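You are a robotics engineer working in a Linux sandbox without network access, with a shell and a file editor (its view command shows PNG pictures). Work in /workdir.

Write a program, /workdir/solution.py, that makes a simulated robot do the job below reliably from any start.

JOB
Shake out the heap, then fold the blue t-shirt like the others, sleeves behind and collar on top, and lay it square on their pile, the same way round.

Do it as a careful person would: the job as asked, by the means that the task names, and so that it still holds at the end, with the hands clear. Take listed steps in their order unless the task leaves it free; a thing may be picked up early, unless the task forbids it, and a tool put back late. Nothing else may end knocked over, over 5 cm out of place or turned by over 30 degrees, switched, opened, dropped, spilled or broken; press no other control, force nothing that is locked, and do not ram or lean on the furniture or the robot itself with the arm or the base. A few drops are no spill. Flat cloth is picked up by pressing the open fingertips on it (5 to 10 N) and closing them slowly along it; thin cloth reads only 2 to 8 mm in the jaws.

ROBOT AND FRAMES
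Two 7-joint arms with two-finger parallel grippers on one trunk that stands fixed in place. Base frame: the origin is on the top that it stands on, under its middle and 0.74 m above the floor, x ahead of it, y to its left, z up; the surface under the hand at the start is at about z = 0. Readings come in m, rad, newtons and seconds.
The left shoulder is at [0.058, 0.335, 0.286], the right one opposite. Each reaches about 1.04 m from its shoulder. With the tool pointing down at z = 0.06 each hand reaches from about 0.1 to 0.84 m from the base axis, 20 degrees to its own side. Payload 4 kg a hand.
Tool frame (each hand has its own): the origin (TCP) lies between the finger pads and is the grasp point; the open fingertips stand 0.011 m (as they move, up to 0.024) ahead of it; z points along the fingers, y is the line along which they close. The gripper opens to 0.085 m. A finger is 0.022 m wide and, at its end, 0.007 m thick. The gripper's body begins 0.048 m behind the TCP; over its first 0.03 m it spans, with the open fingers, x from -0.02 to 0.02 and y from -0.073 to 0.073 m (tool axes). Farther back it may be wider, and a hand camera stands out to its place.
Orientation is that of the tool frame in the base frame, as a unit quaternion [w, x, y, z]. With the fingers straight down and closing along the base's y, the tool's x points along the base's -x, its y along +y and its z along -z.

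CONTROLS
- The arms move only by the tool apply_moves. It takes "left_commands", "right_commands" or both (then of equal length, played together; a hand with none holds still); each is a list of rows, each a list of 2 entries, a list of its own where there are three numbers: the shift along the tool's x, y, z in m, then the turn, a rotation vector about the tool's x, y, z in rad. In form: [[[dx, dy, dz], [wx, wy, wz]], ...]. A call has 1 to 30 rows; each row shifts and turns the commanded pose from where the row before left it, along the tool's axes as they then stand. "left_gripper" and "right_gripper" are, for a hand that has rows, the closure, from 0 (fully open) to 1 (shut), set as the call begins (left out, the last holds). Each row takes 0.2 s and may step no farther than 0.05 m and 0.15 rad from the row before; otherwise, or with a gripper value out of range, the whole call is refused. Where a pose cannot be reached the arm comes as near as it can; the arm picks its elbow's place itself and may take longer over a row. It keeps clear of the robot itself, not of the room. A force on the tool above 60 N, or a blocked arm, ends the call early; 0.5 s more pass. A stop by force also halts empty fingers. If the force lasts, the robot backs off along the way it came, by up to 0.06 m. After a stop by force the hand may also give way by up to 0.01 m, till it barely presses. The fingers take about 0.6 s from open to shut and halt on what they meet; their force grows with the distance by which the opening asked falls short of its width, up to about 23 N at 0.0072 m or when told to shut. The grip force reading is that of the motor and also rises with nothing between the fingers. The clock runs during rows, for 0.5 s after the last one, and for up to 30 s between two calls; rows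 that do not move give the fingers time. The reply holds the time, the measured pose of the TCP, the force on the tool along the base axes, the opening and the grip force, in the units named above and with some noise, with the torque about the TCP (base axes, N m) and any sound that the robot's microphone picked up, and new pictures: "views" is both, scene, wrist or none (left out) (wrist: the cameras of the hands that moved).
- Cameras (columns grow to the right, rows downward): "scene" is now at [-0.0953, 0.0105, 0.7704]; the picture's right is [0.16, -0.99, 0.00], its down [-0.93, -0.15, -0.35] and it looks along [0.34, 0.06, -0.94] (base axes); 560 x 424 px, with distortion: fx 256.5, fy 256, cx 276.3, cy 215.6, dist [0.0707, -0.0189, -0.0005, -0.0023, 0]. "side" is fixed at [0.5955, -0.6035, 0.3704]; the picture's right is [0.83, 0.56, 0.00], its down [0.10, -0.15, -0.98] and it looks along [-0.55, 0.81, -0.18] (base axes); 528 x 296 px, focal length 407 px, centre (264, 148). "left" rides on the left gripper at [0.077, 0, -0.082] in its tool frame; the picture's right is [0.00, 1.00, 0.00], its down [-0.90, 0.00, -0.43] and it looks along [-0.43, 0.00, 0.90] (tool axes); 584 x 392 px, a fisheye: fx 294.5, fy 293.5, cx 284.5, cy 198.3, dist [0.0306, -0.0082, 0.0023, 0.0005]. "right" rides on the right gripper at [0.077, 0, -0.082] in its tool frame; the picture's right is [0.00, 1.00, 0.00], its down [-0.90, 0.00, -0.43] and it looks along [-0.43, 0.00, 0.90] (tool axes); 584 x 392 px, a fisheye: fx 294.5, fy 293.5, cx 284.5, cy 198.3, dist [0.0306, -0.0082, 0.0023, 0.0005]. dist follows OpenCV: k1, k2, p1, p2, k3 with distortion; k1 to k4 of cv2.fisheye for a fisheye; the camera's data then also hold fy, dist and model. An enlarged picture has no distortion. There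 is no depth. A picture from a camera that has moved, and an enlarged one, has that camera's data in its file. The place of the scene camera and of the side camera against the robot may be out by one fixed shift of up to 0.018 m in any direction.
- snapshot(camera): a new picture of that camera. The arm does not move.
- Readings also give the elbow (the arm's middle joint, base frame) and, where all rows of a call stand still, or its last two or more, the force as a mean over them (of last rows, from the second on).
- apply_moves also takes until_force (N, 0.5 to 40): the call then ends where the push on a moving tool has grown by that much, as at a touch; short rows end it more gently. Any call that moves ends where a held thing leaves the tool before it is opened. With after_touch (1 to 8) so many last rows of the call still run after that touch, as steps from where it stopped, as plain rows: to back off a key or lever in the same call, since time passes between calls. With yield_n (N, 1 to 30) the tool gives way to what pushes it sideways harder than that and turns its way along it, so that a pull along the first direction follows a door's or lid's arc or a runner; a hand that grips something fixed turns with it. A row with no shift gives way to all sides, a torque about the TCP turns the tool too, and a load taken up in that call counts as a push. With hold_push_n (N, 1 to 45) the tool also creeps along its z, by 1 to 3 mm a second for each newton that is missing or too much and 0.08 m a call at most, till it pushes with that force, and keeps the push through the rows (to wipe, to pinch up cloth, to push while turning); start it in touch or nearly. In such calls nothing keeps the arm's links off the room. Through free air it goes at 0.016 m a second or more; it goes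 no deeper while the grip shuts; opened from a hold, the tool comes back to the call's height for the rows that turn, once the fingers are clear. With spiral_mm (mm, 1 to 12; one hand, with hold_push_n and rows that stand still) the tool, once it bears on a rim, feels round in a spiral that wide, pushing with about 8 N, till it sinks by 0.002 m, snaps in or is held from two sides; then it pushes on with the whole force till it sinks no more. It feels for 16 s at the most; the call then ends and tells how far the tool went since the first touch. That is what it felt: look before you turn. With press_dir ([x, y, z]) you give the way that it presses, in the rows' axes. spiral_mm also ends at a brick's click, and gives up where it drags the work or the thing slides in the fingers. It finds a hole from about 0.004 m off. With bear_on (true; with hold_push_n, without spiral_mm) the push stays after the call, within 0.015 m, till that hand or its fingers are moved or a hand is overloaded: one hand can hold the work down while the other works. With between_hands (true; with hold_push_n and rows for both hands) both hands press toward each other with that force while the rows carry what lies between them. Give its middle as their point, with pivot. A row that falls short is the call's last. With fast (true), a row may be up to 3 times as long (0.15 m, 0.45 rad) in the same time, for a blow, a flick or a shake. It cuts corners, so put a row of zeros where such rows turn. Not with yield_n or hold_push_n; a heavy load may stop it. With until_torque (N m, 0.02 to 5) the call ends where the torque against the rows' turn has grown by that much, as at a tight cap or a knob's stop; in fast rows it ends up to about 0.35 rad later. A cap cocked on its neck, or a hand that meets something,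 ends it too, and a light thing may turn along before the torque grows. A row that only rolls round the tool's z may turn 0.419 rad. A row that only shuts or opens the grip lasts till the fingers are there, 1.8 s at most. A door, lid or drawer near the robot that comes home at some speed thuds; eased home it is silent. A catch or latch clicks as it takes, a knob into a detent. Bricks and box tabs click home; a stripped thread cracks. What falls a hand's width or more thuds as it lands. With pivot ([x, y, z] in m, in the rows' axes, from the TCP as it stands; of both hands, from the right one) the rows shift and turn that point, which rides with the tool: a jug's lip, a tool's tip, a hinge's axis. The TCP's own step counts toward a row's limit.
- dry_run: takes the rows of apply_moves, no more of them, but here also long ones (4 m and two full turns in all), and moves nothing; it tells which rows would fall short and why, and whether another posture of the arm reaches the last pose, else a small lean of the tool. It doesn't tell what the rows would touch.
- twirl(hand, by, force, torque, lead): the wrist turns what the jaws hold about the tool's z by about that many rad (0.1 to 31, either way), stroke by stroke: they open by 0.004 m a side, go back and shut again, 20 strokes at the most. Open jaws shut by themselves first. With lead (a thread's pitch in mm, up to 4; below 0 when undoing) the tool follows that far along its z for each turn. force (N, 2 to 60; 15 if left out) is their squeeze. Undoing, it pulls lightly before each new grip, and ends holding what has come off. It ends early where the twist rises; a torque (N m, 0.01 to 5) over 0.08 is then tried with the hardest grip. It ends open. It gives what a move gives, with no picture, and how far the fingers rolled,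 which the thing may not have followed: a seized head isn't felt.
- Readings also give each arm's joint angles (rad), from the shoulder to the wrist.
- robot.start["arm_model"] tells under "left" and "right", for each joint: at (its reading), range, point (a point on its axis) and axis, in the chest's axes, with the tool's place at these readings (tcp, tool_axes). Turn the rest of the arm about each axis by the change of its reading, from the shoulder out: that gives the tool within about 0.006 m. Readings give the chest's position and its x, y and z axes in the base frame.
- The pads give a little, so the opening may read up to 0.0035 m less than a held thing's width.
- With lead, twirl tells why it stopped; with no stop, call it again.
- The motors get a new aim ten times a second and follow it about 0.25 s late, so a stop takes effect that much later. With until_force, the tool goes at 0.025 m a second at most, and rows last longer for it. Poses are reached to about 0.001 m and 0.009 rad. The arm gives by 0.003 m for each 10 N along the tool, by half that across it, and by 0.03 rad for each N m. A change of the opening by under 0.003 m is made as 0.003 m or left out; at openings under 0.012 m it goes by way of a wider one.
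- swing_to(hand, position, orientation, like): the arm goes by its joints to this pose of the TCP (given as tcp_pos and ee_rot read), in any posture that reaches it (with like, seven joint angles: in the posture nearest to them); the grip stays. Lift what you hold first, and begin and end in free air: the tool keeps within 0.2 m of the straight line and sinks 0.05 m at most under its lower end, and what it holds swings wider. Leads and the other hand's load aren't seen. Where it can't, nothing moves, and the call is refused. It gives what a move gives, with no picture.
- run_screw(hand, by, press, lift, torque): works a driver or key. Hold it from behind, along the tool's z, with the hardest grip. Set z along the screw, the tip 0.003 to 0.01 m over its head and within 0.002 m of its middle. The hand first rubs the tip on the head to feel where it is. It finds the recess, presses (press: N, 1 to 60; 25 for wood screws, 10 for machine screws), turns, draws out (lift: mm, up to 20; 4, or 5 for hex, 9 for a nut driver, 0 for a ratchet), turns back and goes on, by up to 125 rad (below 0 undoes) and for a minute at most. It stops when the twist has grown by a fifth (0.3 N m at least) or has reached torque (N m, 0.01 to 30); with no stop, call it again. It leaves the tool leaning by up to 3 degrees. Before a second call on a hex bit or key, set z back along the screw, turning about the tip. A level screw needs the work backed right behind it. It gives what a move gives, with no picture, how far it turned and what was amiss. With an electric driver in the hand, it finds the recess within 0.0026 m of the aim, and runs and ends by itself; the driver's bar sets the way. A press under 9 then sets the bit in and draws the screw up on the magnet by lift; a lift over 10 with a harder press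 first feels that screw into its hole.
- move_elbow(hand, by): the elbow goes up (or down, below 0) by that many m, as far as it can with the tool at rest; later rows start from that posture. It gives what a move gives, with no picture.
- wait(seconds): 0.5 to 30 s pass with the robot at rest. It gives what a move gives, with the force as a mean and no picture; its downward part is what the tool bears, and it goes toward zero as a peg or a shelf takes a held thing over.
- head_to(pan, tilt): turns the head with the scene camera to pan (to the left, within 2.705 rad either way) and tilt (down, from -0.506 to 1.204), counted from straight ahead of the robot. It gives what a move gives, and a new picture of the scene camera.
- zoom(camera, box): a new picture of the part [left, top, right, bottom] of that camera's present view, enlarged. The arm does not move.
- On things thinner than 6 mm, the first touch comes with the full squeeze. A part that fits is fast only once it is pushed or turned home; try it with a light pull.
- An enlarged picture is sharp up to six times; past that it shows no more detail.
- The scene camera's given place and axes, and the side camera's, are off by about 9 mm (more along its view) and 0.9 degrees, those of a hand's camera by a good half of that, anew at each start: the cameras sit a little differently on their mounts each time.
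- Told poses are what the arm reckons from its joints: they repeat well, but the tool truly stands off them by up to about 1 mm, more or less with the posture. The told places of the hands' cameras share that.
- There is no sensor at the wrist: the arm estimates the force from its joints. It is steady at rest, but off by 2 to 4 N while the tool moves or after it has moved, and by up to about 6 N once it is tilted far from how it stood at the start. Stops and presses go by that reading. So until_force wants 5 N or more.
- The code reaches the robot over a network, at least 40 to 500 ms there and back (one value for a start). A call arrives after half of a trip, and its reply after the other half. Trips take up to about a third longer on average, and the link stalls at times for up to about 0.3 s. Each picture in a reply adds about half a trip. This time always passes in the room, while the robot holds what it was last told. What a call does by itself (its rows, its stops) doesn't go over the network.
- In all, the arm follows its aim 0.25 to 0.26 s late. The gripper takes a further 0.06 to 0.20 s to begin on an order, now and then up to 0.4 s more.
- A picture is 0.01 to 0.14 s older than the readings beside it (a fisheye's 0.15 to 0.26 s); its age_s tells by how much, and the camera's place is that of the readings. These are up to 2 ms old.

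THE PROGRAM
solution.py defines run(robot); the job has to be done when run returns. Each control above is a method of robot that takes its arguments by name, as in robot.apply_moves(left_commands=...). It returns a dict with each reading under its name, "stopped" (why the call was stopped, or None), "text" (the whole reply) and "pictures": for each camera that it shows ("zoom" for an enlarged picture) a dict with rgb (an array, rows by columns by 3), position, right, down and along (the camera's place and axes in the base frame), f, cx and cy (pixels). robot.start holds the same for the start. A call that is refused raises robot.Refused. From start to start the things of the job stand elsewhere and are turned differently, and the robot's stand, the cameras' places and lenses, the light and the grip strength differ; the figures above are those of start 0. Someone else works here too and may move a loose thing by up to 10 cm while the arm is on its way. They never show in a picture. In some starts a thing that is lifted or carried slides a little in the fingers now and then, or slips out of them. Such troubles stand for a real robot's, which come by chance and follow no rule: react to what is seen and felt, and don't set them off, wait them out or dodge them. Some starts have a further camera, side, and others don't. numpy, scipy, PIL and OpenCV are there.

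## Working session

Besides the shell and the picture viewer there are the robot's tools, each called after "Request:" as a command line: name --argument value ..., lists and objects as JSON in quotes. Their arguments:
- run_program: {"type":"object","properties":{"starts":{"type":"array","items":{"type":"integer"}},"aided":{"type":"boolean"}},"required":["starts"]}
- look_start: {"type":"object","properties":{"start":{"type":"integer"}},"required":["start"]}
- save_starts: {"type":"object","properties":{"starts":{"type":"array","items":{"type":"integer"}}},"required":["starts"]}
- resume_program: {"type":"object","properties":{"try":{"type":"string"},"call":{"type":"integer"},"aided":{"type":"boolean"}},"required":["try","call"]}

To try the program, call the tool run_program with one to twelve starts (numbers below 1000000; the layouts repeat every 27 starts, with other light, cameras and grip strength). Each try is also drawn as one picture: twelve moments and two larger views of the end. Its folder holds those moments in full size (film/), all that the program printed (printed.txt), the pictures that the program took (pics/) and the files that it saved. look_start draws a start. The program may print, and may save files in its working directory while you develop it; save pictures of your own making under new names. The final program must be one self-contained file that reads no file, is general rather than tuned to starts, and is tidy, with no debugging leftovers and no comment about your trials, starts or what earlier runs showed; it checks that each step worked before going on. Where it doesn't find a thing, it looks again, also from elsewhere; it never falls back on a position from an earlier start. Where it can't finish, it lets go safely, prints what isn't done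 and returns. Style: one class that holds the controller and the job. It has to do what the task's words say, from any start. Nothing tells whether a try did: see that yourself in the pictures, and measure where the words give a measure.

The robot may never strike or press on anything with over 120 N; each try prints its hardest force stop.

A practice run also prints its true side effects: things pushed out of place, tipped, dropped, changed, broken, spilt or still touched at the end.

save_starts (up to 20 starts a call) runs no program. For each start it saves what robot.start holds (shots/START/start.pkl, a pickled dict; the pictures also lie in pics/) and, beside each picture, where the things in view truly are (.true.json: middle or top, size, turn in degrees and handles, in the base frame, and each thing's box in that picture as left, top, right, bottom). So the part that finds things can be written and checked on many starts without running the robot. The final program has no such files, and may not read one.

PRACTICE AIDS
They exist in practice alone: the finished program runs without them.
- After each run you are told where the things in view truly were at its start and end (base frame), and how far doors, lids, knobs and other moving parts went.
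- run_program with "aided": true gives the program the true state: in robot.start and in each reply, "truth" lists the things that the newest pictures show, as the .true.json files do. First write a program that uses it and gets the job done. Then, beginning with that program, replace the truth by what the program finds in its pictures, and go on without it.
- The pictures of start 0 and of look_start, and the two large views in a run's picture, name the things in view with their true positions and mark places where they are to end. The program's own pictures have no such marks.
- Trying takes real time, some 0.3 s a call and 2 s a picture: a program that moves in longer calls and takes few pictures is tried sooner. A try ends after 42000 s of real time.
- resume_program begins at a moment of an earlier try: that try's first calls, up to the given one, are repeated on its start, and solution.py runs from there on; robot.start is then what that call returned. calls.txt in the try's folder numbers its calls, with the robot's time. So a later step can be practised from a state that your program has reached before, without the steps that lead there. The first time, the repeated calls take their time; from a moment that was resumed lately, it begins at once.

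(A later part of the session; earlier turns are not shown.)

```bash
cd /workdir/dev; ls; wc -l src/*; cat src/a_head*; cat src/f_job*
```

```text
all2.sh
basins.pkl
basins.py
build.sh
cost.py
dbg.py
draw.py
e1.py
e2.py
e3.py
ed.py
geo.py
kin.py
layouts.py
lib0.py
lib1.py
load.py
looks.py
mock0.py
mock1.py
mock2.py
piles.py
probes.pkl
sheet.py
src
src_v1
src_v2
src_v3
src_v4
src_v5
src_v6
src_v7
src_v8
src_v9
t_b2.py
t_bas.py
t_bas2.py
t_bas3.py
t_bas4.py
t_bas5.py
t_bench.py
t_bias.py
t_c.py
t_cal.py
t_cal2.py
t_cal3.py
t_cal4.py
t_col.py
t_coll.py
t_ease.py
t_end.py
t_f.py
t_far.py
t_fk.py
t_flare.py
t_foot.py
t_hang.py
t_hang2.py
t_heap.py
t_hem.py
t_hemlog.py
t_neat.py
t_null.py
t_outline.py
t_p100.py
t_pile.py
t_pk.py
t_plan.py
t_probe.py
t_probe2.py
t_roll.py
t_room.py
t_room2.py
t_room3.py
t_see.py
t_show.py
t_spots.py
t_st.py
t_st2.py
t_st3.py
t_stack.py
t_stack2.py
t_stack3.py
t_strip.py
t_track.py
t_trail.py
t_true.py
t_tuck.py
t_two.py
t_two2.py
t_v.py
v1.py
v2.py
v3.py
why.py
x1.py
x2.py
x3.py
x4.py
x5.py
x6.py
  164 src/a_head.py
  308 src/b_motion.py
  330 src/c_see.py
   57 src/d_room.py
  256 src/e_cloth.py
  231 src/f_job.py
 1346 total
"""Shakes out a heaped blue t-shirt, folds it like those on the pile and lays it on top of them."""
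import itertools
from collections import Counter
from contextlib import suppress
from types import SimpleNamespace

import cv2
import numpy as np
from scipy.ndimage import map_coordinates
from scipy.optimize import least_squares, minimize
from scipy.spatial.transform import Rotation

HANDS = ("left", "right")
SIDE = {"left": 1, "right": -1}

# The robot: link lengths, and balls (x, y, z, radius) that stand for its shape.
UPPER_ARM, FOREARM, WRIST_TO_TCP, TCP_TO_TIP, FULL_GAP = 0.4208, 0.3143, 0.3095, 0.024, 0.085
HAND_BALLS = np.array([
    [0, 0.015, 0.008, 0.014], [0, -0.015, 0.008, 0.014], [0, 0.024, -0.03, 0.018], [0, -0.024, -0.03, 0.018],
    [0, 0.036, -0.068, 0.026], [0, -0.036, -0.068, 0.026], [0, 0, -0.115, 0.042], [0.077, 0, -0.092, 0.034],
    [0.055, 0, -0.16, 0.04], [0, 0, -0.18, 0.046], [0, 0, -0.245, 0.046], [0, 0, -0.31, 0.052]])
UPPER_ARM_BALLS = np.array([[0.32, 0, 0, 0.066], [0.24, 0, 0, 0.068], [0.16, 0.015, 0, 0.072], [0.08, 0.01, 0, 0.068],
                            [0, 0.03, 0, 0.072], [0, -0.015, 0, 0.08]])
ARM_RADII = np.r_[HAND_BALLS[:, 3], 0.045, 0.045, 0.05, 0.055, UPPER_ARM_BALLS[:, 3]]
JOINT_MARGINS = np.array([[0.12, 0.1, 0.12, 0.35, 0.15, 0.12, 0.15], [-0.12, -0.1, -0.12, -0.08, -0.15, -0.12, -0.15]]).T
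STEEPEST_LEAN = 0.95
MAST_BALLS = np.array(
    [[0, 0, 0.02, 0.05], [0, 0, 0.07, 0.045], [0.055, 0, 0.095, 0.035], [-0.055, 0, 0.095, 0.035], [-0.09, 0, 0.8, 0.095]]
    + [[-0.17 * (z - 0.1), 0, z, 0.037 - 0.03 * z] for z in np.arange(0.15, 0.73, 0.05)])
PARK = {hand: np.array([0.33, 0.54 * SIDE[hand]]) for hand in HANDS}
PARK_HEIGHT, HANG_HEIGHT, FETCH_HEIGHT = 0.23, 0.47, 0.38
PASSAGE = ((0.17, 0.14), (0, 0.165))
HANDIEST = np.array([0.42, 0.04])
FRONT_VIEW = dict(pan=0.0, tilt=1.05)

# How far a waypoint lets the tool stray: in yaw, in lean and from level fingertips (rad), and from its place (m).
FREE, LOOSE, HANG, CARRY = (1.0, 0.6, 9, 0), (0.7, 0.45, 9, 0), (0.45, 0.6, 9, 0.012), (0.3, 0.45, 9, 0)
PLACE, PINCH, FIXED, ROAM = (0.12, 0.25, 9, 0), (0.12, 0.35, 0.01, 0), (0.004, 0.004, 9, 0), (1.5, 0.6, 9, 0.025)
THREAD, TRAIL, LEAVE = (0.25, 0.6, 9, 0.04), (0.15, 0.6, 9, 0.006), (0.2, 0.25, 9, 0.012)

# The things. A t-shirt's outline is given as (along, across), from the middle of its hem.
BASIN_HALF, BASIN_HEIGHT = np.array([0.1475, 0.1125]), 0.085
BASIN_SEARCH = (np.array([0.55, 0.0]), 0.3)
HEAP_HEIGHT, COLLAR_RISE = 0.115, 0.012
PILE_HALF, PILE_HEIGHT, PILE_EDGE_HEIGHT, PACKET_EDGE_HEIGHT = np.array([0.1145, 0.0945]), 0.04, 0.031, 0.058
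HALF_OUTLINE = np.array([[0, 0.154], [0.24, 0.158], [0.25, 0.195], [0.305, 0.215], [0.38, 0.165], [0.415, 0.068], [0.43, 0.05], [0.416, 0.02]])
OUTLINE = np.vstack([HALF_OUTLINE, HALF_OUTLINE[::-1] * [1, -1]])
SHIRT_LENGTH, HEM_WIDTH = OUTLINE[:, 0].max(), 2 * OUTLINE[0, 1]
PRINT_AT = np.array([0.273, 0])
HALF_HUNG = np.array([[-0.02, 0.23], [0.04, 0.23], [0.1, 0.16], [0.31, 0.155]])
HUNG_OUTLINE = np.vstack([HALF_HUNG, HALF_HUNG[::-1] * [1, -1]])
SHIRT_AREA = cv2.contourArea(OUTLINE.astype(np.float32))
STATIONS = np.arange(0.05, 0.38, 0.02)
CELL = 0.003

# Pinching: the jaws' opening, how far inside the cloth's edge they go, and how far they sweep along it as they shut.
HEAP_GAP, HEAP_INSET, HEAP_SWEEP = 0.04, 0.015, 0.003
HEM_GAP, HEM_INSET, HEM_SWEEP = 0.034, np.array([0.017, 0.013]), 0.011
TUCK_GAP, TUCK_INSET = 0.036, 0.016
FOLD_GAP, FOLD_INSET = 0.06, 0.034

# Shaking and laying down: the strokes, how far the cloth is dragged to smooth it, and how the fingers wipe off it.
STROKES, SLACK, DRAG, WIPE, WIPE_RISE = [(0.09, 0, -0.03), (0, 0, 0.015)] * 2, 0.009, 0.06, 0.03, 0.025
LAYING_LEAN, FOLDING_LEAN = 0.2, 0.48

# Tucking a side under: the crease's distance from the middle line, its slant, and what its rounding takes up.
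CREASE, TAPER, ROUNDING, OVERSHOOT, TAUT = 0.087, 0.01, 0.005, 0.028, 0.002

# Stacking. The hands toe in to keep the hanging halves from flaring; TRAILING holds shares of the way and heights.
FOLDED_LENGTH, FOLD_TAUT, TOE_IN, CARRY_HEIGHT = 0.228, 0.003, 0.2, 0.27
TRAILING = ((0, 0.196), (0.35, 0.16), (0.6, 0.12), (0.77, 0.08), (0.9, 0.04))
TOUCH_DOWN, LET_GO = np.array([PILE_HALF[0] - 0.005, 0]), np.array([0.02 - PILE_HALF[0], 0])
HAND_SPACING, SKEWS = (0.125, 0.158), (0, 0.14)

# What counts as neat, and how many steps are spent on it.
EDGE_TOLERANCE, STICKING_OUT, MOST_STEPS = 0.023, 0.018, 26


class Unfinished(Exception):
    """The job cannot be carried on."""


class Setback(Exception):
    """A step went wrong, so the shirt has to be looked at afresh."""


class Blocked(Setback):
    """A step cannot be done with the shirt where it lies."""


def unit(angle):
    return np.stack([np.cos(angle), np.sin(angle)], -1)


def bearing(vector):
    return np.arctan2(vector[..., 1], vector[..., 0])


def length(vector):
    return np.linalg.norm(vector, axis=-1)


def wrap(angle):
    return (angle + np.pi) % (2 * np.pi) - np.pi


def turned(points, angle):
    """Plane points turned about the origin."""
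    x, y = np.moveaxis(np.asarray(points, float), -1, 0)
    return np.stack([x * np.cos(angle) - y * np.sin(angle), x * np.sin(angle) + y * np.cos(angle)], -1)


def lifted(places, height):
    return np.concatenate([places, np.full_like(places[..., :1], height)], -1)


def box(centre, angle, half, height=0.0):
    return SimpleNamespace(centre=np.array(centre, float), angle=angle, half=np.array(half, float), height=height)


def local(frame, points):
    return turned(points - frame.centre, -frame.angle)


def placed(frame, points):
    return frame.centre + turned(points, frame.angle)


def box_distance(shape, points):
    """Distance of plane points from a rectangle, negative inside it."""
    over = np.abs(local(shape, points)) - shape.half
    return length(np.maximum(over, 0)) + np.minimum(over.max(-1), 0)


def box_corners(shape):
    return placed(shape, shape.half * [[1, 1], [-1, 1], [-1, -1], [1, -1]])


def along_edges(polygon, count):
    """So many evenly spaced points round a polygon."""
    ring = np.vstack([polygon, polygon[:1]])
    run = np.r_[0, np.cumsum(length(np.diff(ring, axis=0)))]
    at = np.linspace(0, run[-1], count, endpoint=False)
    return np.stack([np.interp(at, run, ring[:, 0]), np.interp(at, run, ring[:, 1])], -1)


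def waypoint(place, height, yaw, freedom, lean=(0, 0), firmness=0):
    """A place for the fingertips. The jaws close across the yaw. The lean is the level part of the way from the fingertips
    to the wrist; the firmness tells how strictly it holds along the yaw."""
    return np.r_[place, height, yaw, lean, freedom, firmness]


class ShirtFolder:
    def __init__(self, robot):
        self.robot, self.state = robot, robot.start
        self.model = {hand: SimpleNamespace(**{key: np.array(value) for key, value in model.items()})
                      for hand, model in robot.start["arm_model"].items() if hand in HANDS}
        self.chest = np.array(robot.start["chest position"])
        self.shoulder = {hand: self.chest + np.r_[model.point[0, :2], model.point[1, 2]] for hand, model in self.model.items()}
        columns = [[*self.shoulder[hand][:2], z, 0.05 + 0.04 * z] for hand in HANDS for z in np.linspace(0.04, 0.29, 5)]
        self.body = np.vstack([MAST_BALLS, columns])
        self.mount = {camera: np.zeros(9) for camera in ("scene",) + HANDS}
        self.view = self.table = self.basin = self.pile = self.tucked = None
        self.basin_track, self.failures, self.chance = [], Counter(), np.random.default_rng(0)

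    # ---- Looking ----

    def turn_head(self, view):
        if view != self.view:
            self.call("head_to", **view)
            self.view = view
        return self.picture("scene")

    def close_ups(self, place, views):
        """Pictures of a place by both hand cameras, from one or two viewpoints each."""
        routes = {}
        for hand, side in SIDE.items():
            route = [waypoint(place + (0.06, 0.15 * side), 0.21, np.pi, CARRY),
                     waypoint(place + (0.12, 0.17 * side), 0.29, np.pi * (1 + 0.92 * side), CARRY)][:views]
            routes[hand] = [self.parked(hand, route[0]), *route, self.parked(hand, route[-1])]
        plan, pictures = self.easiest([self.draft(routes)], []), []
        with suppress(Blocked):
            for index in range(views):
                self.follow(plan, index, index + 1) if index else self.set_out(plan)
                self.call("wait", seconds=0.5)
                pictures += [self.picture(hand) for hand in HANDS]
            self.follow(plan, views, views + 1)
        self.park()
        return pictures

    def survey(self):
        """Finds the table, the pile and the basin, and fits the cameras' mounts."""
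        self.park()
        overviews = [self.turn_head(FRONT_VIEW)]
        for pan in (2.0, -2.0, 1.0, -1.0, 2.7):
            self.pile_view = dict(pan=pan, tilt=1.2)
            overviews.append(self.turn_head(self.pile_view))
            self.table = self.find_table(overviews)
            self.pile = self.find_pile(overviews[-1])
            if self.pile:
                break
        else:
            raise Unfinished("the pile of folded shirts is not to be seen")
        rear, ahead = (lifted(box_corners(box(place, 0, half)), 0) for place, half in ((self.pile.centre, (0.24, 0.24)), ((0.3, 0), (0.22, 0.3))))
        pictures = [self.enlarged(overviews[-1], rear)]
        between = self.turn_head(dict(self.pile_view, pan=pan / 2))
        pictures += [self.enlarged(between, rear), self.enlarged(between, ahead)]
        front = self.turn_head(FRONT_VIEW)
        pictures.append(self.enlarged(front, lifted(np.array([[0.08, 0.3], [0.08, -0.3], [0.5, 0.42], [0.5, -0.42], [0.8, 0]]), 0)))
        self.basin = self.find_basin(front, *BASIN_SEARCH)[1]
        heap = self.find_shirt([front], 0.04)
        for place in ([heap.points.mean(0)] if heap else []) + [np.array([0.2, 0.0]), HANDIEST]:
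            if self.calibrate(pictures, self.close_ups(place, 2)):
                break
        self.table, self.pile = self.find_table(overviews), self.find_pile(pictures[0]) or self.pile

    def locate_pile(self):
        """Looks at the pile afresh, and farther round if it is not where it was."""
        for pan in (0, -0.5, 0.5):
            overview = self.turn_head(dict(self.pile_view, pan=min(self.pile_view["pan"] + pan, 2.7)))
            pile = self.find_pile(self.enlarged(overview, lifted(box_corners(box(self.pile.centre, 0, (0.22, 0.22))), 0)))
            if pile:
                self.pile = pile
                return
        raise Unfinished("the pile of folded shirts is not to be seen")

    def look(self, view=FRONT_VIEW, height=0.006):
        """The shirt as it lies now, or None. A heap's foot hides behind its top, so the hands look at it as well."""
        for _ in range(3):
            overview = self.turn_head(view)
            shirt = self.find_shirt([overview], height)
            if shirt is None or view is FRONT_VIEW and shirt.points[:, 0].mean() < 0.05:
                return None
            pictures = [self.enlarged(overview, lifted(box_corners(box(
                (shirt.rim.min(0) + shirt.rim.max(0)) / 2, 0, np.ptp(shirt.rim, axis=0) / 2 + 0.02)), height))]
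            if shirt.share < 0.35 and view is FRONT_VIEW:
                pictures += self.close_ups(shirt.points.mean(0), 1)
                if self.has_moved(self.blue, overview, self.picture("scene")):
                    continue
            shirt = self.find_shirt(pictures, height)
            if shirt:
                shirt.overview, shirt.picture = overview, pictures[0]
                return shirt
        return None

    def look_behind(self):
        for view in (self.pile_view, *(dict(pan=pan, tilt=1.2) for pan in (1.0, 2.7, -1.0, -2.0, 0.0))):
            shirt = self.look(view, PACKET_EDGE_HEIGHT)
            if shirt:
                return shirt
        raise Unfinished("the blue shirt is not to be seen")

    # ---- The job ----

    def attempt(self, step, *arguments):
        """Whether a step went through. If not, the hands are parked and the failure is counted against it."""
        try:
            step(*arguments)
        except Setback as setback:
            self.failures[step] += 1.5 if isinstance(setback, Blocked) else 1
            self.park()
            return False
        self.failures.clear()
        return True

    def check_basin(self, picture):
        """Fails if a picture clearly shows the basin elsewhere than where it was."""
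        clarity, basin = self.find_basin(picture, self.basin.centre, 0.12)
        basin.angle = self.basin.angle + wrap(2 * (basin.angle - self.basin.angle)) / 2
        shift = length(box_corners(basin) - box_corners(self.basin)).mean()
        if clarity > 0.045 and shift > (0.025 if picture["camera"] == "scene" else 0.016):
            self.basin = basin
            raise Setback("the basin has been moved")

    def slide_basin(self, way, plan):
        (hand,), last = plan.hands, len(plan.keys) - 1
        self.set_out(plan, gap=0.05)
        self.call("wait", seconds=0.5)
        self.check_basin(self.picture(hand))
        self.check_basin(dict(self.follow(plan, 1, 2, views="scene")["pictures"]["scene"], camera="scene"))
        self.follow(plan, 2, 3, step=0.02)
        self.move({hand: []}, rest=1, gap=0)
        self.check_hold(plan.hands)
        for index, goal in enumerate(way[1:], 3):
            self.basin_track.append(self.basin)
            poses = self.stretch_of(plan, index, index + 1)
            stopped = self.move(poses, step=0.03)["stopped"]
            shortfall = (poses[hand][-1][0] - self.pose(hand)[0])[:2]
            self.basin = box(goal.centre - shortfall, goal.angle, BASIN_HALF, BASIN_HEIGHT)
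            if stopped or length(shortfall) > 0.015:
                raise Blocked(stopped or "an arm fell short")
            self.check_hold(plan.hands)
        self.follow(plan, last - 2, last, gap=0.035, rest=3)

    def make_room(self):
        """Slides the basin along the table's edge, out of the way, and works out where the shirt can be spread."""
        self.basin = self.find_basin(self.turn_head(FRONT_VIEW), *BASIN_SEARCH)[1]
        while self.failures.total() < 5:
            heap = self.find_shirt([self.turn_head(FRONT_VIEW)], 0.04) or self.look_behind()
            things = [box(heap.points.mean(0), 0, (0.08, 0.08), HEAP_HEIGHT)]
            plans = ((way, self.basin_plan(way, things)) for way in self.basin_ways(heap.rim))
            way, plan = next(((way, plan) for way, plan in plans if plan and plan.strain < 4), (None, None))
            if plan is None or self.attempt(self.slide_basin, way, plan):
                break
        spots, least = self.spots(OUTLINE, np.radians(np.arange(40, 125, 14)), self.basin), max(1.55 - self.pile.angle, 0.85)
        if spots[0][0] > 40:
            raise Unfinished("there is no room to spread the shirt")
        self.flat_spots = [(handicap + 100 * max(least - angle, 0), place, angle) for handicap, place, angle in spots]
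        self.middle = np.mean([place + SHIRT_LENGTH / 2 * unit(angle) for _, place, angle in spots], 0)

    def restore_basin(self):
        """Slides the basin back to where it stood, unless the shirt lies in its way."""
        if not self.basin_track:
            return
        (home, *track), shirt = self.basin_track, self.find_shirt([self.turn_head(FRONT_VIEW)])
        if shirt and min(box_distance(basin, shirt.points).min() for basin in self.basin_track) < 0:
            raise Unfinished("the shirt lies in its way")
        for _ in range(4):
            far = length(self.basin.centre - home.centre)
            if far < 0.025 and abs(self.basin.angle - home.angle) < 0.25:
                return
            way = [self.basin, *(basin for basin in track[::-1] if length(basin.centre - home.centre) < far - 0.03), home]
            plan = self.basin_plan(way, [])
            if plan is None:
                break
            if self.attempt(self.slide_basin, way, plan):
                self.attempt(self.check_basin, self.picture("scene"))
        raise Unfinished("the hands cannot get at it")

    def lies_neatly(self, shirt, done):
        """The shirt's frame if it lies flat and face up, with no side folded but those that were tucked; else None."""
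        if self.tucked is None or shirt.emblem is None:
            return None
        misfit, frame = self.fit_front(shirt)
        whole = frame.filled > 0.94 and frame.short < 0.01 + 0.005 * done.count(self.shake_by_hem) + 0.01 * len(self.tucked)
        straight = all(self.flank(shirt, frame, side).max() < CREASE + 0.022 for side in {1, -1} - {*frame.spread})
        return frame if misfit < 0.0065 and whole and straight and {*frame.spread, *self.tucked} == {1, -1} else None

    def lies_on_pile(self, shirt):
        """Whether the shirt lies the right way round on the pile, at its size and edges, and with nothing sticking out."""
        if shirt.emblem is None or local(self.pile, shirt.emblem)[0] > 0:
            return False
        rim = local(self.pile, shirt.rim)
        overhang = np.array([rim.max(0), -rim.min(0)]) - PILE_HALF
        body = self.best_rectangle(2.0 * shirt.mask - 1, shirt.places, shirt.points.mean(0),
                                   self.pile.angle + np.radians(np.arange(-10, 11, 2)))
        colours, seen, places = self.top_view(shirt.overview, box(self.pile.centre, 0, (0.22, 0.22)), CELL, PILE_HEIGHT)
        bare = seen & self.yellow(colours) & (colours[..., 0] > 0.7 * np.median(colours[self.blue(colours), 2]))
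        bare &= (self.outside(shirt, places) > 0.015) & (box_distance(self.table, places) < -0.04)
        return (np.abs([*overhang, overhang.sum(0)]).max() < EDGE_TOLERANCE and not self.blob(bare).any()
                and box_distance(body, shirt.rim).max() < STICKING_OUT)

    def next_steps(self, shirt, done):
        """The steps that suit a shirt on the table, the best first, each with its further arguments."""
        steps, frame = [], self.lies_neatly(shirt, done)
        if frame:
            steps.append((self.tuck if frame.spread else self.stack, frame))
        misfit, frame = self.fit_hem(shirt)
        if misfit < 0.009:
            face_up = shirt.emblem is not None and (shirt.wings is None or (shirt.wings - shirt.emblem) @ unit(frame.angle) > -0.015)
            if done[-1] == self.shake_by_shoulders or face_up and (done[-1] != self.shake_by_hem or steps):
                steps.append((self.shake_by_hem, frame))
            steps.append((self.shake_by_shoulders, frame))
        aslant = done[-1] == self.shake_by_ends and done.count(self.shake_by_ends) % 3 > 0
        return steps + [(self.shake_by_ends, aslant or self.failures[self.shake_by_ends] > 1), (self.fetch,)]

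    def fold_and_stack(self):
        """Looks at the shirt and takes the step that suits it, till it lies folded on the pile."""
        done = [None]
        for _ in range(MOST_STEPS):
            shirt = self.look()
            if shirt:
                steps = self.next_steps(shirt, done)
            else:
                shirt, steps = self.look_behind(), [(self.fetch,)]
                if done[-1] == self.stack and self.lies_on_pile(shirt):
                    return
            step, *arguments = next((step for step in steps if self.failures[step[0]] < 3), [None])
            if step is None:
                raise Unfinished("the hands cannot get at it")
            if self.attempt(step, shirt, *arguments):
                done.append(step)
        raise Unfinished("it would not come to lie neatly")

    def work(self):
        """Does the job, and puts the basin back even if the job has to be given up."""
        for stages, aim in (((self.survey, self.make_room, self.fold_and_stack), "the blue t-shirt is not folded on the pile"),
                            ((self.restore_basin,), "the basin is not back in its place")):
            try:
                for stage in stages:
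                    stage()
            except (Unfinished, Setback) as trouble:
                print(f"Not done: {aim}: {trouble}.")
                with suppress(Unfinished, Setback):
                    self.park()
```

```bash
cd /workdir/dev; cat src/e_cloth*
```

```text
    # ---- Handling cloth ----

    @staticmethod
    def approach(place, yaw, gap, floor=0.0):
        """Three waypoints down to the cloth. Open fingers are shorter than shut ones."""
        return [waypoint(place, floor + 0.15, yaw, CARRY), waypoint(place, floor + 0.04, yaw, PINCH),
                waypoint(place, floor + 0.009 - 0.013 * (gap / FULL_GAP) ** 2, yaw, PINCH)]

    def set_down(self, place, yaw, ahead, lean=0.0, floor=0.0):
        """Three waypoints that tip the held pleat over ahead, and draw the fingers out from under it."""
        return [waypoint(place, floor + 0.012, yaw, PLACE, lean * ahead),
                waypoint(place + WIPE * ahead, floor + WIPE_RISE, yaw, LEAVE, lean * ahead),
                waypoint(place + WIPE * ahead, 0.13, yaw, HANG, lean * ahead / 2)]

    def holding(self, hands):
        return all(self.state[hand + "_finger_gap"] > 0.0012 for hand in hands)

    def pinch(self, plan, shirt, gap, sweeps, at=1):
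        """Follows a plan down the approach at that waypoint, presses, and shuts the jaws while they sweep along the cloth."""
        self.set_out(plan, gap=gap)
        if at > 1:
            self.follow(plan, 1, at)
        if self.has_moved(self.blue, shirt.overview, self.follow(plan, at, at + 1, views="scene")["pictures"]["scene"]):
            raise Setback("the shirt has been moved")
        self.follow(plan, at + 1, at + 2, step=0.02)
        still, press = {hand: [] for hand in plan.hands}, dict(hold_push_n=7)
        for _ in range(4):
            self.move(still, rest=3, **press)
            if all(self.state[hand + "_force"][2] > 3.5 for hand in plan.hands):
                break
        shares = np.array([[0.34], [0.67], [1], [1]])
        self.move(self.shifted({hand: shares * np.r_[sweep, 0] for hand, sweep in zip(plan.hands, sweeps)}), gap=0, **press)
        if not self.holding(plan.hands):
            self.move(still, rest=2, **press)
        self.check_hold(plan.hands)

    def check_hold(self, hands):
        if not self.holding(hands):
            raise Setback("the jaws are empty")

    def let_go(self, plan, at, gap=0.02):
        """Opens the jaws at the waypoint where a set_down begins, and follows the plan to its end."""
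        with suppress(Blocked):
            self.follow(plan, at, at + 1, step=0.015, gap=gap, rest=2)
        self.withdraw(plan, at + 1)

    # ---- Shaking out ----

    def far_ends(self, shirt, aslant):
        """Grips at the two ends of the shirt's longest extent, or of the longest that lies well aslant to it."""
        chords = (shirt.rim[::2, None] - shirt.rim[::2]).reshape(-1, 2)
        longest = bearing(chords[length(chords).argmax()])
        if aslant:
            longest = bearing(chords[(length(chords) * (np.abs(np.sin(bearing(chords) - longest)) > 0.55)).argmax()])
        frame = box(shirt.points.mean(0), longest, (0, 0))
        for _ in range(1 if aslant else 2):
            along, across = local(frame, shirt.points).T
            ends = placed(frame, [[end - sense * HEAP_INSET, across[sense * (end - along) < 0.014].mean()]
                                  for sense, end in ((1, along.max()), (-1, along.min()))])
            frame.angle = bearing(ends[0] - ends[1])
        return ends

    def hem_corners(self, shirt, frame):
        rim, grips = local(frame, shirt.rim), []
        for side in (1, -1):
            corner = rim[(rim @ (-1, side) - 10 * np.maximum(length(rim - OUTLINE[0] * (1, side)) - 0.05, 0)).argmax()]
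            grips.append(corner + HEM_INSET * (1, -side))
        return placed(frame, grips)

    def hanging_plan(self, grips, gap, sweep, freedom, roll):
        """A plan that lifts the shirt by two places; with no roll the jaws close across the line between them."""
        span, choices = length(grips[0] - grips[1]) - 2 * sweep, []
        for pair in (grips, grips[::-1]):
            line = bearing(pair[0] - pair[1])
            turn = wrap(np.pi / 2 - line)
            if abs(turn) < 1.9:
                yaws = {hand: line + roll + np.pi * (hand == "left") for hand in HANDS}
                choices.append({hand: self.approach(grip, yaws[hand], gap) + [
                    waypoint(grip - SIDE[hand] * sweep * unit(line), 0.12, yaws[hand], CARRY),
                    waypoint(self.middle + (0, SIDE[hand] * span / 2), HANG_HEIGHT, yaws[hand] + turn, freedom, (0, 0.15 * SIDE[hand]))]
                    for hand, grip in zip(HANDS, pair)})
        return self.easiest(self.drafts(choices, back=False, flip=2 * np.pi if freedom is LOOSE and not roll else np.pi), [self.basin])

    def hang_up(self, shirt, grips, gap, sweep, freedom, roll):
        """Lifts the shirt by two places, draws it taut and shakes it."""
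        span, plan = length(grips[0] - grips[1]) - 2 * sweep, self.hanging_plan(grips, gap, sweep, freedom, roll)
        if not plan.clear:
            plan = self.hanging_plan(grips, gap, sweep, freedom, np.pi / 2 - roll)
        self.pinch(plan, shirt, gap, [route[plan.keys[4], :2] - route[plan.keys[3], :2] for route in plan.routes.values()])
        self.follow(plan, 3, 5)
        if self.holding(HANDS):
            self.move(self.shifted({hand: [(0, SIDE[hand] * (0.5 - span) / 2, 0)] for hand in HANDS}), step=0.01, until_force=6)
        strokes = np.array([(0, 0, 0), *STROKES, (0, 0, 0)])
        self.travel(self.shifted({hand: strokes - (0, SIDE[hand] * SLACK, 0) for hand in HANDS}), step=0.145, fast=True)
        self.call("wait", seconds=0.5)

    def front_shows(self, by_hem):
        """Whether the hanging shirt turns its front to the robot. A print that hangs upside down may be on a flap of its back."""
        middle = np.mean([self.here(hand)[:3] for hand in HANDS], 0)
        places = np.stack(np.meshgrid(np.arange(-0.11, 0.11, CELL), np.arange(-0.46, -0.1 if by_hem else 0.045, CELL)), -1)
        points = middle + np.concatenate([0 * places[..., :1], places], -1)
        colours, _ = self.sample(self.picture("scene", points.reshape(-1, 3)), points)
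        emblem, wings = self.find_print(colours, self.hull(self.blob(self.blue(colours))), places)
        return emblem is not None and (by_hem or wings is None or wings[1] > emblem[1])

    def lay_out(self, spots, depth, freedom):
        """Trails the hanging shirt down on the best of the spots: (handicap, held edge's place, its way, turn of the hands)."""
        now = {hand: self.here(hand) for hand in HANDS}
        span, drafts = length(now["left"][:2] - now["right"][:2]), []
        for handicap, place, ahead, turn in sorted(spots, key=lambda spot: spot[0])[:5]:
            routes = {}
            for hand in HANDS:
                offset, yaw = (0, SIDE[hand] * span / 2), now[hand][3] + turn
                end, first = place + turned(offset, turn), place - (depth + DRAG) * ahead
                route = [now[hand]] + [
                    waypoint(now[hand][:2] - offset + share * (first - now[hand][:2] + offset) + turned(offset, share * turn),
                             HANG_HEIGHT + share * (depth + 0.04 - HANG_HEIGHT), now[hand][3] + share * turn, freedom)
                    for share in (1 / 3, 2 / 3, 1)]
                route += [waypoint(end - (depth + DRAG - 0.03) * ahead, depth - 0.02, yaw, freedom),
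                          waypoint(end - 0.045 * ahead, 0.035, yaw, CARRY, 0.8 * LAYING_LEAN * ahead),
                          *self.set_down(end, yaw, ahead, LAYING_LEAN)]
                routes[hand] = route + [self.parked(hand, route[-1])]
            drafts.append(self.draft(routes, True, handicap))
        plan = self.easiest(drafts, [self.basin])
        self.follow(plan, 0, 6)
        self.let_go(plan, 6)

    def shake_roughly(self, shirt, grips, depth):
        """Shakes the shirt by any two places, and lays it so that its hem is likely to be free and face up."""
        self.tucked = None
        angles = np.radians(np.arange(-172.5, 180, 15))
        spots = self.spots(np.where(HUNG_OUTLINE > 0.3, depth, HUNG_OUTLINE), angles[np.abs(np.sin(angles)) < 0.8], self.basin)
        self.hang_up(shirt, grips, HEAP_GAP, HEAP_SWEEP, LOOSE, 0)
        front = np.pi * self.front_shows(by_hem=False)
        self.lay_out([(handicap, place, -unit(angle), wrap(angle - front)) for handicap, place, angle in spots
                      if np.cos(angle - front) > 0], depth, LOOSE)

    def shake_by_ends(self, shirt, aslant):
        self.shake_roughly(shirt, self.far_ends(shirt, aslant), 0.31)

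    def shake_by_shoulders(self, shirt, frame):
        rim = local(frame, shirt.rim)
        corners = placed(frame, [rim[(rim @ (1, side)).argmax()] for side in (1, -1)])
        grips = np.array([shirt.points[length(shirt.points - corner) < 0.03].mean(0) for corner in corners])
        self.shake_roughly(shirt, grips, np.clip(local(frame, grips)[:, 0].max(), 0.31, 0.39))

    def shake_by_hem(self, shirt, frame):
        """Ends with the shirt face up, and with its collar pointing a way from which the hands can turn it to the pile."""
        self.hang_up(shirt, self.hem_corners(shirt, frame), HEM_GAP, HEM_SWEEP, CARRY, np.pi / 2)
        front = np.pi * self.front_shows(by_hem=True)
        self.lay_out([(handicap, place, -unit(angle), wrap(angle - front)) for handicap, place, angle in self.flat_spots
                      if abs(wrap(angle - front)) < 2], SHIRT_LENGTH - 0.02, CARRY)
        self.tucked = set()

    # ---- Folding ----

    def tuck(self, shirt, frame):
        """Lifts the shirt by the ends of a crease till a side hangs free, and lays it back with that side trailing under."""
        side = frame.spread[0]
        crease = CREASE + ROUNDING
        if len(frame.spread) == 1:
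            crease += np.clip(CREASE - np.median(self.flank(shirt, frame, -side)), -0.005, 0.005)
        line = box(placed(frame, (0, side * (crease + TAPER * SHIRT_LENGTH / 2))), frame.angle - side * TAPER, (0, 0))
        along, across = local(line, shirt.points).T
        on_line = along[np.abs(across + side * 0.004) < CELL]
        ends = placed(line, [(on_line.min() + TUCK_INSET, 0), (on_line.max() - TUCK_INSET, 0)])
        inward, height = unit(line.angle - side * np.pi / 2), np.clip((side * across).max() + 0.005, 0.08, 0.15)
        gap, yaw, routes = TUCK_GAP, line.angle, []
        for grip, sense in zip(ends, (-1, 1)):
            held = grip + gap / 2 * inward + sense * TAUT * unit(line.angle)
            arc = [(0.8 * height, height, 0), (height + OVERSHOOT, height - 0.01, 0), (0.04, 0.035, 0.8)]
            routes.append(self.approach(grip, yaw, gap)
                          + [waypoint(held + way * inward, up, yaw, CARRY, -lean * FOLDING_LEAN * inward) for way, up, lean in arc]
                          + self.set_down(held, yaw, -inward, FOLDING_LEAN))
        choices = [dict(zip(HANDS, pair)) for pair in (routes, routes[::-1]) if pair[0][0][1] > pair[1][0][1] - 0.12]
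        plan = self.easiest(self.drafts(choices), [self.basin])
        self.pinch(plan, shirt, gap, [gap / 2 * inward] * 2)
        self.tucked.add(side)
        self.follow(plan, 3, 5, step=0.025)
        self.follow(plan, 5, 7, step=0.025)
        self.let_go(plan, 7)

    def way_to_pile(self, start, facing):
        """Places and facings for the hanging shirt, between the mast and the left arm's column to the pile's collar end."""
        goal = placed(self.pile, TOUCH_DOWN)
        stops = [(*start, facing), (*PASSAGE[0], 1.05), (*PASSAGE[1], 1.2), (*goal, self.pile.angle)]
        if goal[1] > 0.33:
            stops.insert(3, (-0.17, 0.29, (self.pile.angle + 0.9) / 2))
        return np.vstack([np.linspace(one, other, int(abs(one[2] - other[2]) / 0.5) + 2)[1:] for one, other in zip(stops, stops[1:])])

    def stacking_plan(self, middle, angle, half):
        """A plan for both hands from the strip's middle to the pile, and back by the same way; also its last waypoint of the carry."""
        drop, ahead = FOLDED_LENGTH - FOLD_GAP / 2, -unit(self.pile.angle)
        top, end = middle + 0.9 * drop * unit(angle), placed(self.pile, LET_GO)
        way = self.way_to_pile(top, angle)
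        first_yaw, yaw, last_yaw = np.array([min(angle, 1.2), angle, self.pile.angle]) + np.pi / 2
        trailed = [waypoint(way[-1, :2] + share * (end - way[-1, :2]), PILE_HEIGHT + height, last_yaw, CARRY if share else TRAIL,
                            FOLDING_LEAN * ahead) for share, height in TRAILING]
        # Each stage: its waypoints, how much farther out the hands stand, their share of the toe-in, and how firmly it is kept.
        stages = [([waypoint(middle, 0.19, first_yaw, HANG)], 0.06, 0, 0),
                  (self.approach(middle, yaw, FOLD_GAP, 0.002), 0, 0, (0, 30, 30)),
                  ([waypoint(top, height, yaw, TRAIL) for height in (drop + 0.02, CARRY_HEIGHT)], FOLD_TAUT, 1, (30, 15)),
                  ([waypoint(stop[:2], CARRY_HEIGHT, stop[2] + np.pi / 2, THREAD) for stop in way], FOLD_TAUT, 1, 10),
                  (trailed, FOLD_TAUT, (1, 1, 1, 1, 0.8), (14, 14, 14, 14, 10)),
                  (self.set_down(end, last_yaw, ahead, FOLDING_LEAN, PILE_HEIGHT + 0.006), FOLD_TAUT, 0.6, (10, 10, 0))]
        route = np.vstack([stage[0] for stage in stages])
        spread, toe, route[:, 10] = np.hstack([[np.broadcast_to(entry, len(points)) for entry in rest] for points, *rest in stages])
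        outward, toe, choices = unit(route[:, 3]), TOE_IN * toe, []
        for inward, skew in itertools.product((None, *HANDS), SKEWS):
            splay = max((HAND_SPACING[bool(inward)] - 2 * half) / 0.28, 0)
            choices.append({hand: route.copy() for hand in HANDS})
            for hand, own in choices[-1].items():
                own[:, :2] += SIDE[hand] * (half + spread - FOLD_GAP / 4 * toe)[:, None] * outward
                own[:, 4:6] += (SIDE[hand] * (splay + toe)[:, None] - skew) * outward
                own[:, 3] += np.pi * ((hand == "left") == (hand == inward))
        plan, over = self.easiest(self.drafts(choices, back=False, flip=2 * np.pi), [self.basin, self.pile]), 6 + len(way)
        return self.with_return(plan, (over + 4, 5), (2, 0)), over

    def stack(self, shirt, frame):
        """Lifts the strip by its middle, so that it hangs in half, and trails it over the pile with the collar half on top."""
        self.locate_pile()
        self.turn_head(FRONT_VIEW)
        left, right = (np.polyfit(STATIONS, side * self.flank(shirt, frame, side), 1) for side in (1, -1))
        slope, offset = (left + right) / 2
        frame = box(placed(frame, (0, offset)), frame.angle + slope, (0, 0))
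        fold = local(frame, shirt.rim)[:, 0].max() - FOLDED_LENGTH
        plan, over = self.stacking_plan(placed(frame, (fold, 0)), frame.angle, np.polyval(left - right, fold) / 2 - FOLD_INSET)
        self.pinch(plan, shirt, FOLD_GAP, [FOLD_GAP / 2 * unit(frame.angle)] * 2, at=2)
        try:
            for first, last, step in ((4, 6, 0.03), (6, over, 0.035), (over, over + 6, 0.025)):
                self.check_hold(HANDS)
                self.follow(plan, first, last, step=step)
        except Setback:
            self.retrace(plan, 5, over + 6)
            raise
        self.let_go(plan, over + 6, FOLD_GAP / 2)

    def fetch(self, shirt):
        """Brings the shirt back to the middle of the table with one hand, from the pile or from where it has fallen."""
        self.tucked = None
        grip, choices = shirt.points[self.outside(shirt, shirt.points).argmin()], []
        stops = np.array([self.middle] + [stop for stop in (*PASSAGE, (-0.17, 0.29)) if stop[0] > grip[0] - 0.06] + [grip])
        for hand in HANDS:
            yaws = np.unwrap(self.azimuth(hand, stops)) + np.pi
            way = [waypoint(stop, FETCH_HEIGHT, yaw, ROAM) for stop, yaw in zip(stops, yaws)]
            down = self.approach(grip, yaws[-1], HEAP_GAP, PILE_HEIGHT * (box_distance(self.pile, grip) < 0.02))
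            choices.append({hand: [*way, *down, down[0], *way[::-1], waypoint(self.middle, 0.1, yaws[0], LOOSE), way[0]]})
        plan, at = self.easiest(self.drafts(choices, flip=np.pi / 2), [self.basin]), len(stops) + 1
        try:
            self.pinch(plan, shirt, HEAP_GAP, [(HEAP_SWEEP, 0)], at)
        except Setback:
            self.retrace(plan, 0, at + 2)
            raise
        self.follow(plan, at + 2, len(plan.keys) - 3, step=0.035)
        self.let_go(plan, len(plan.keys) - 3, HEAP_GAP)
```

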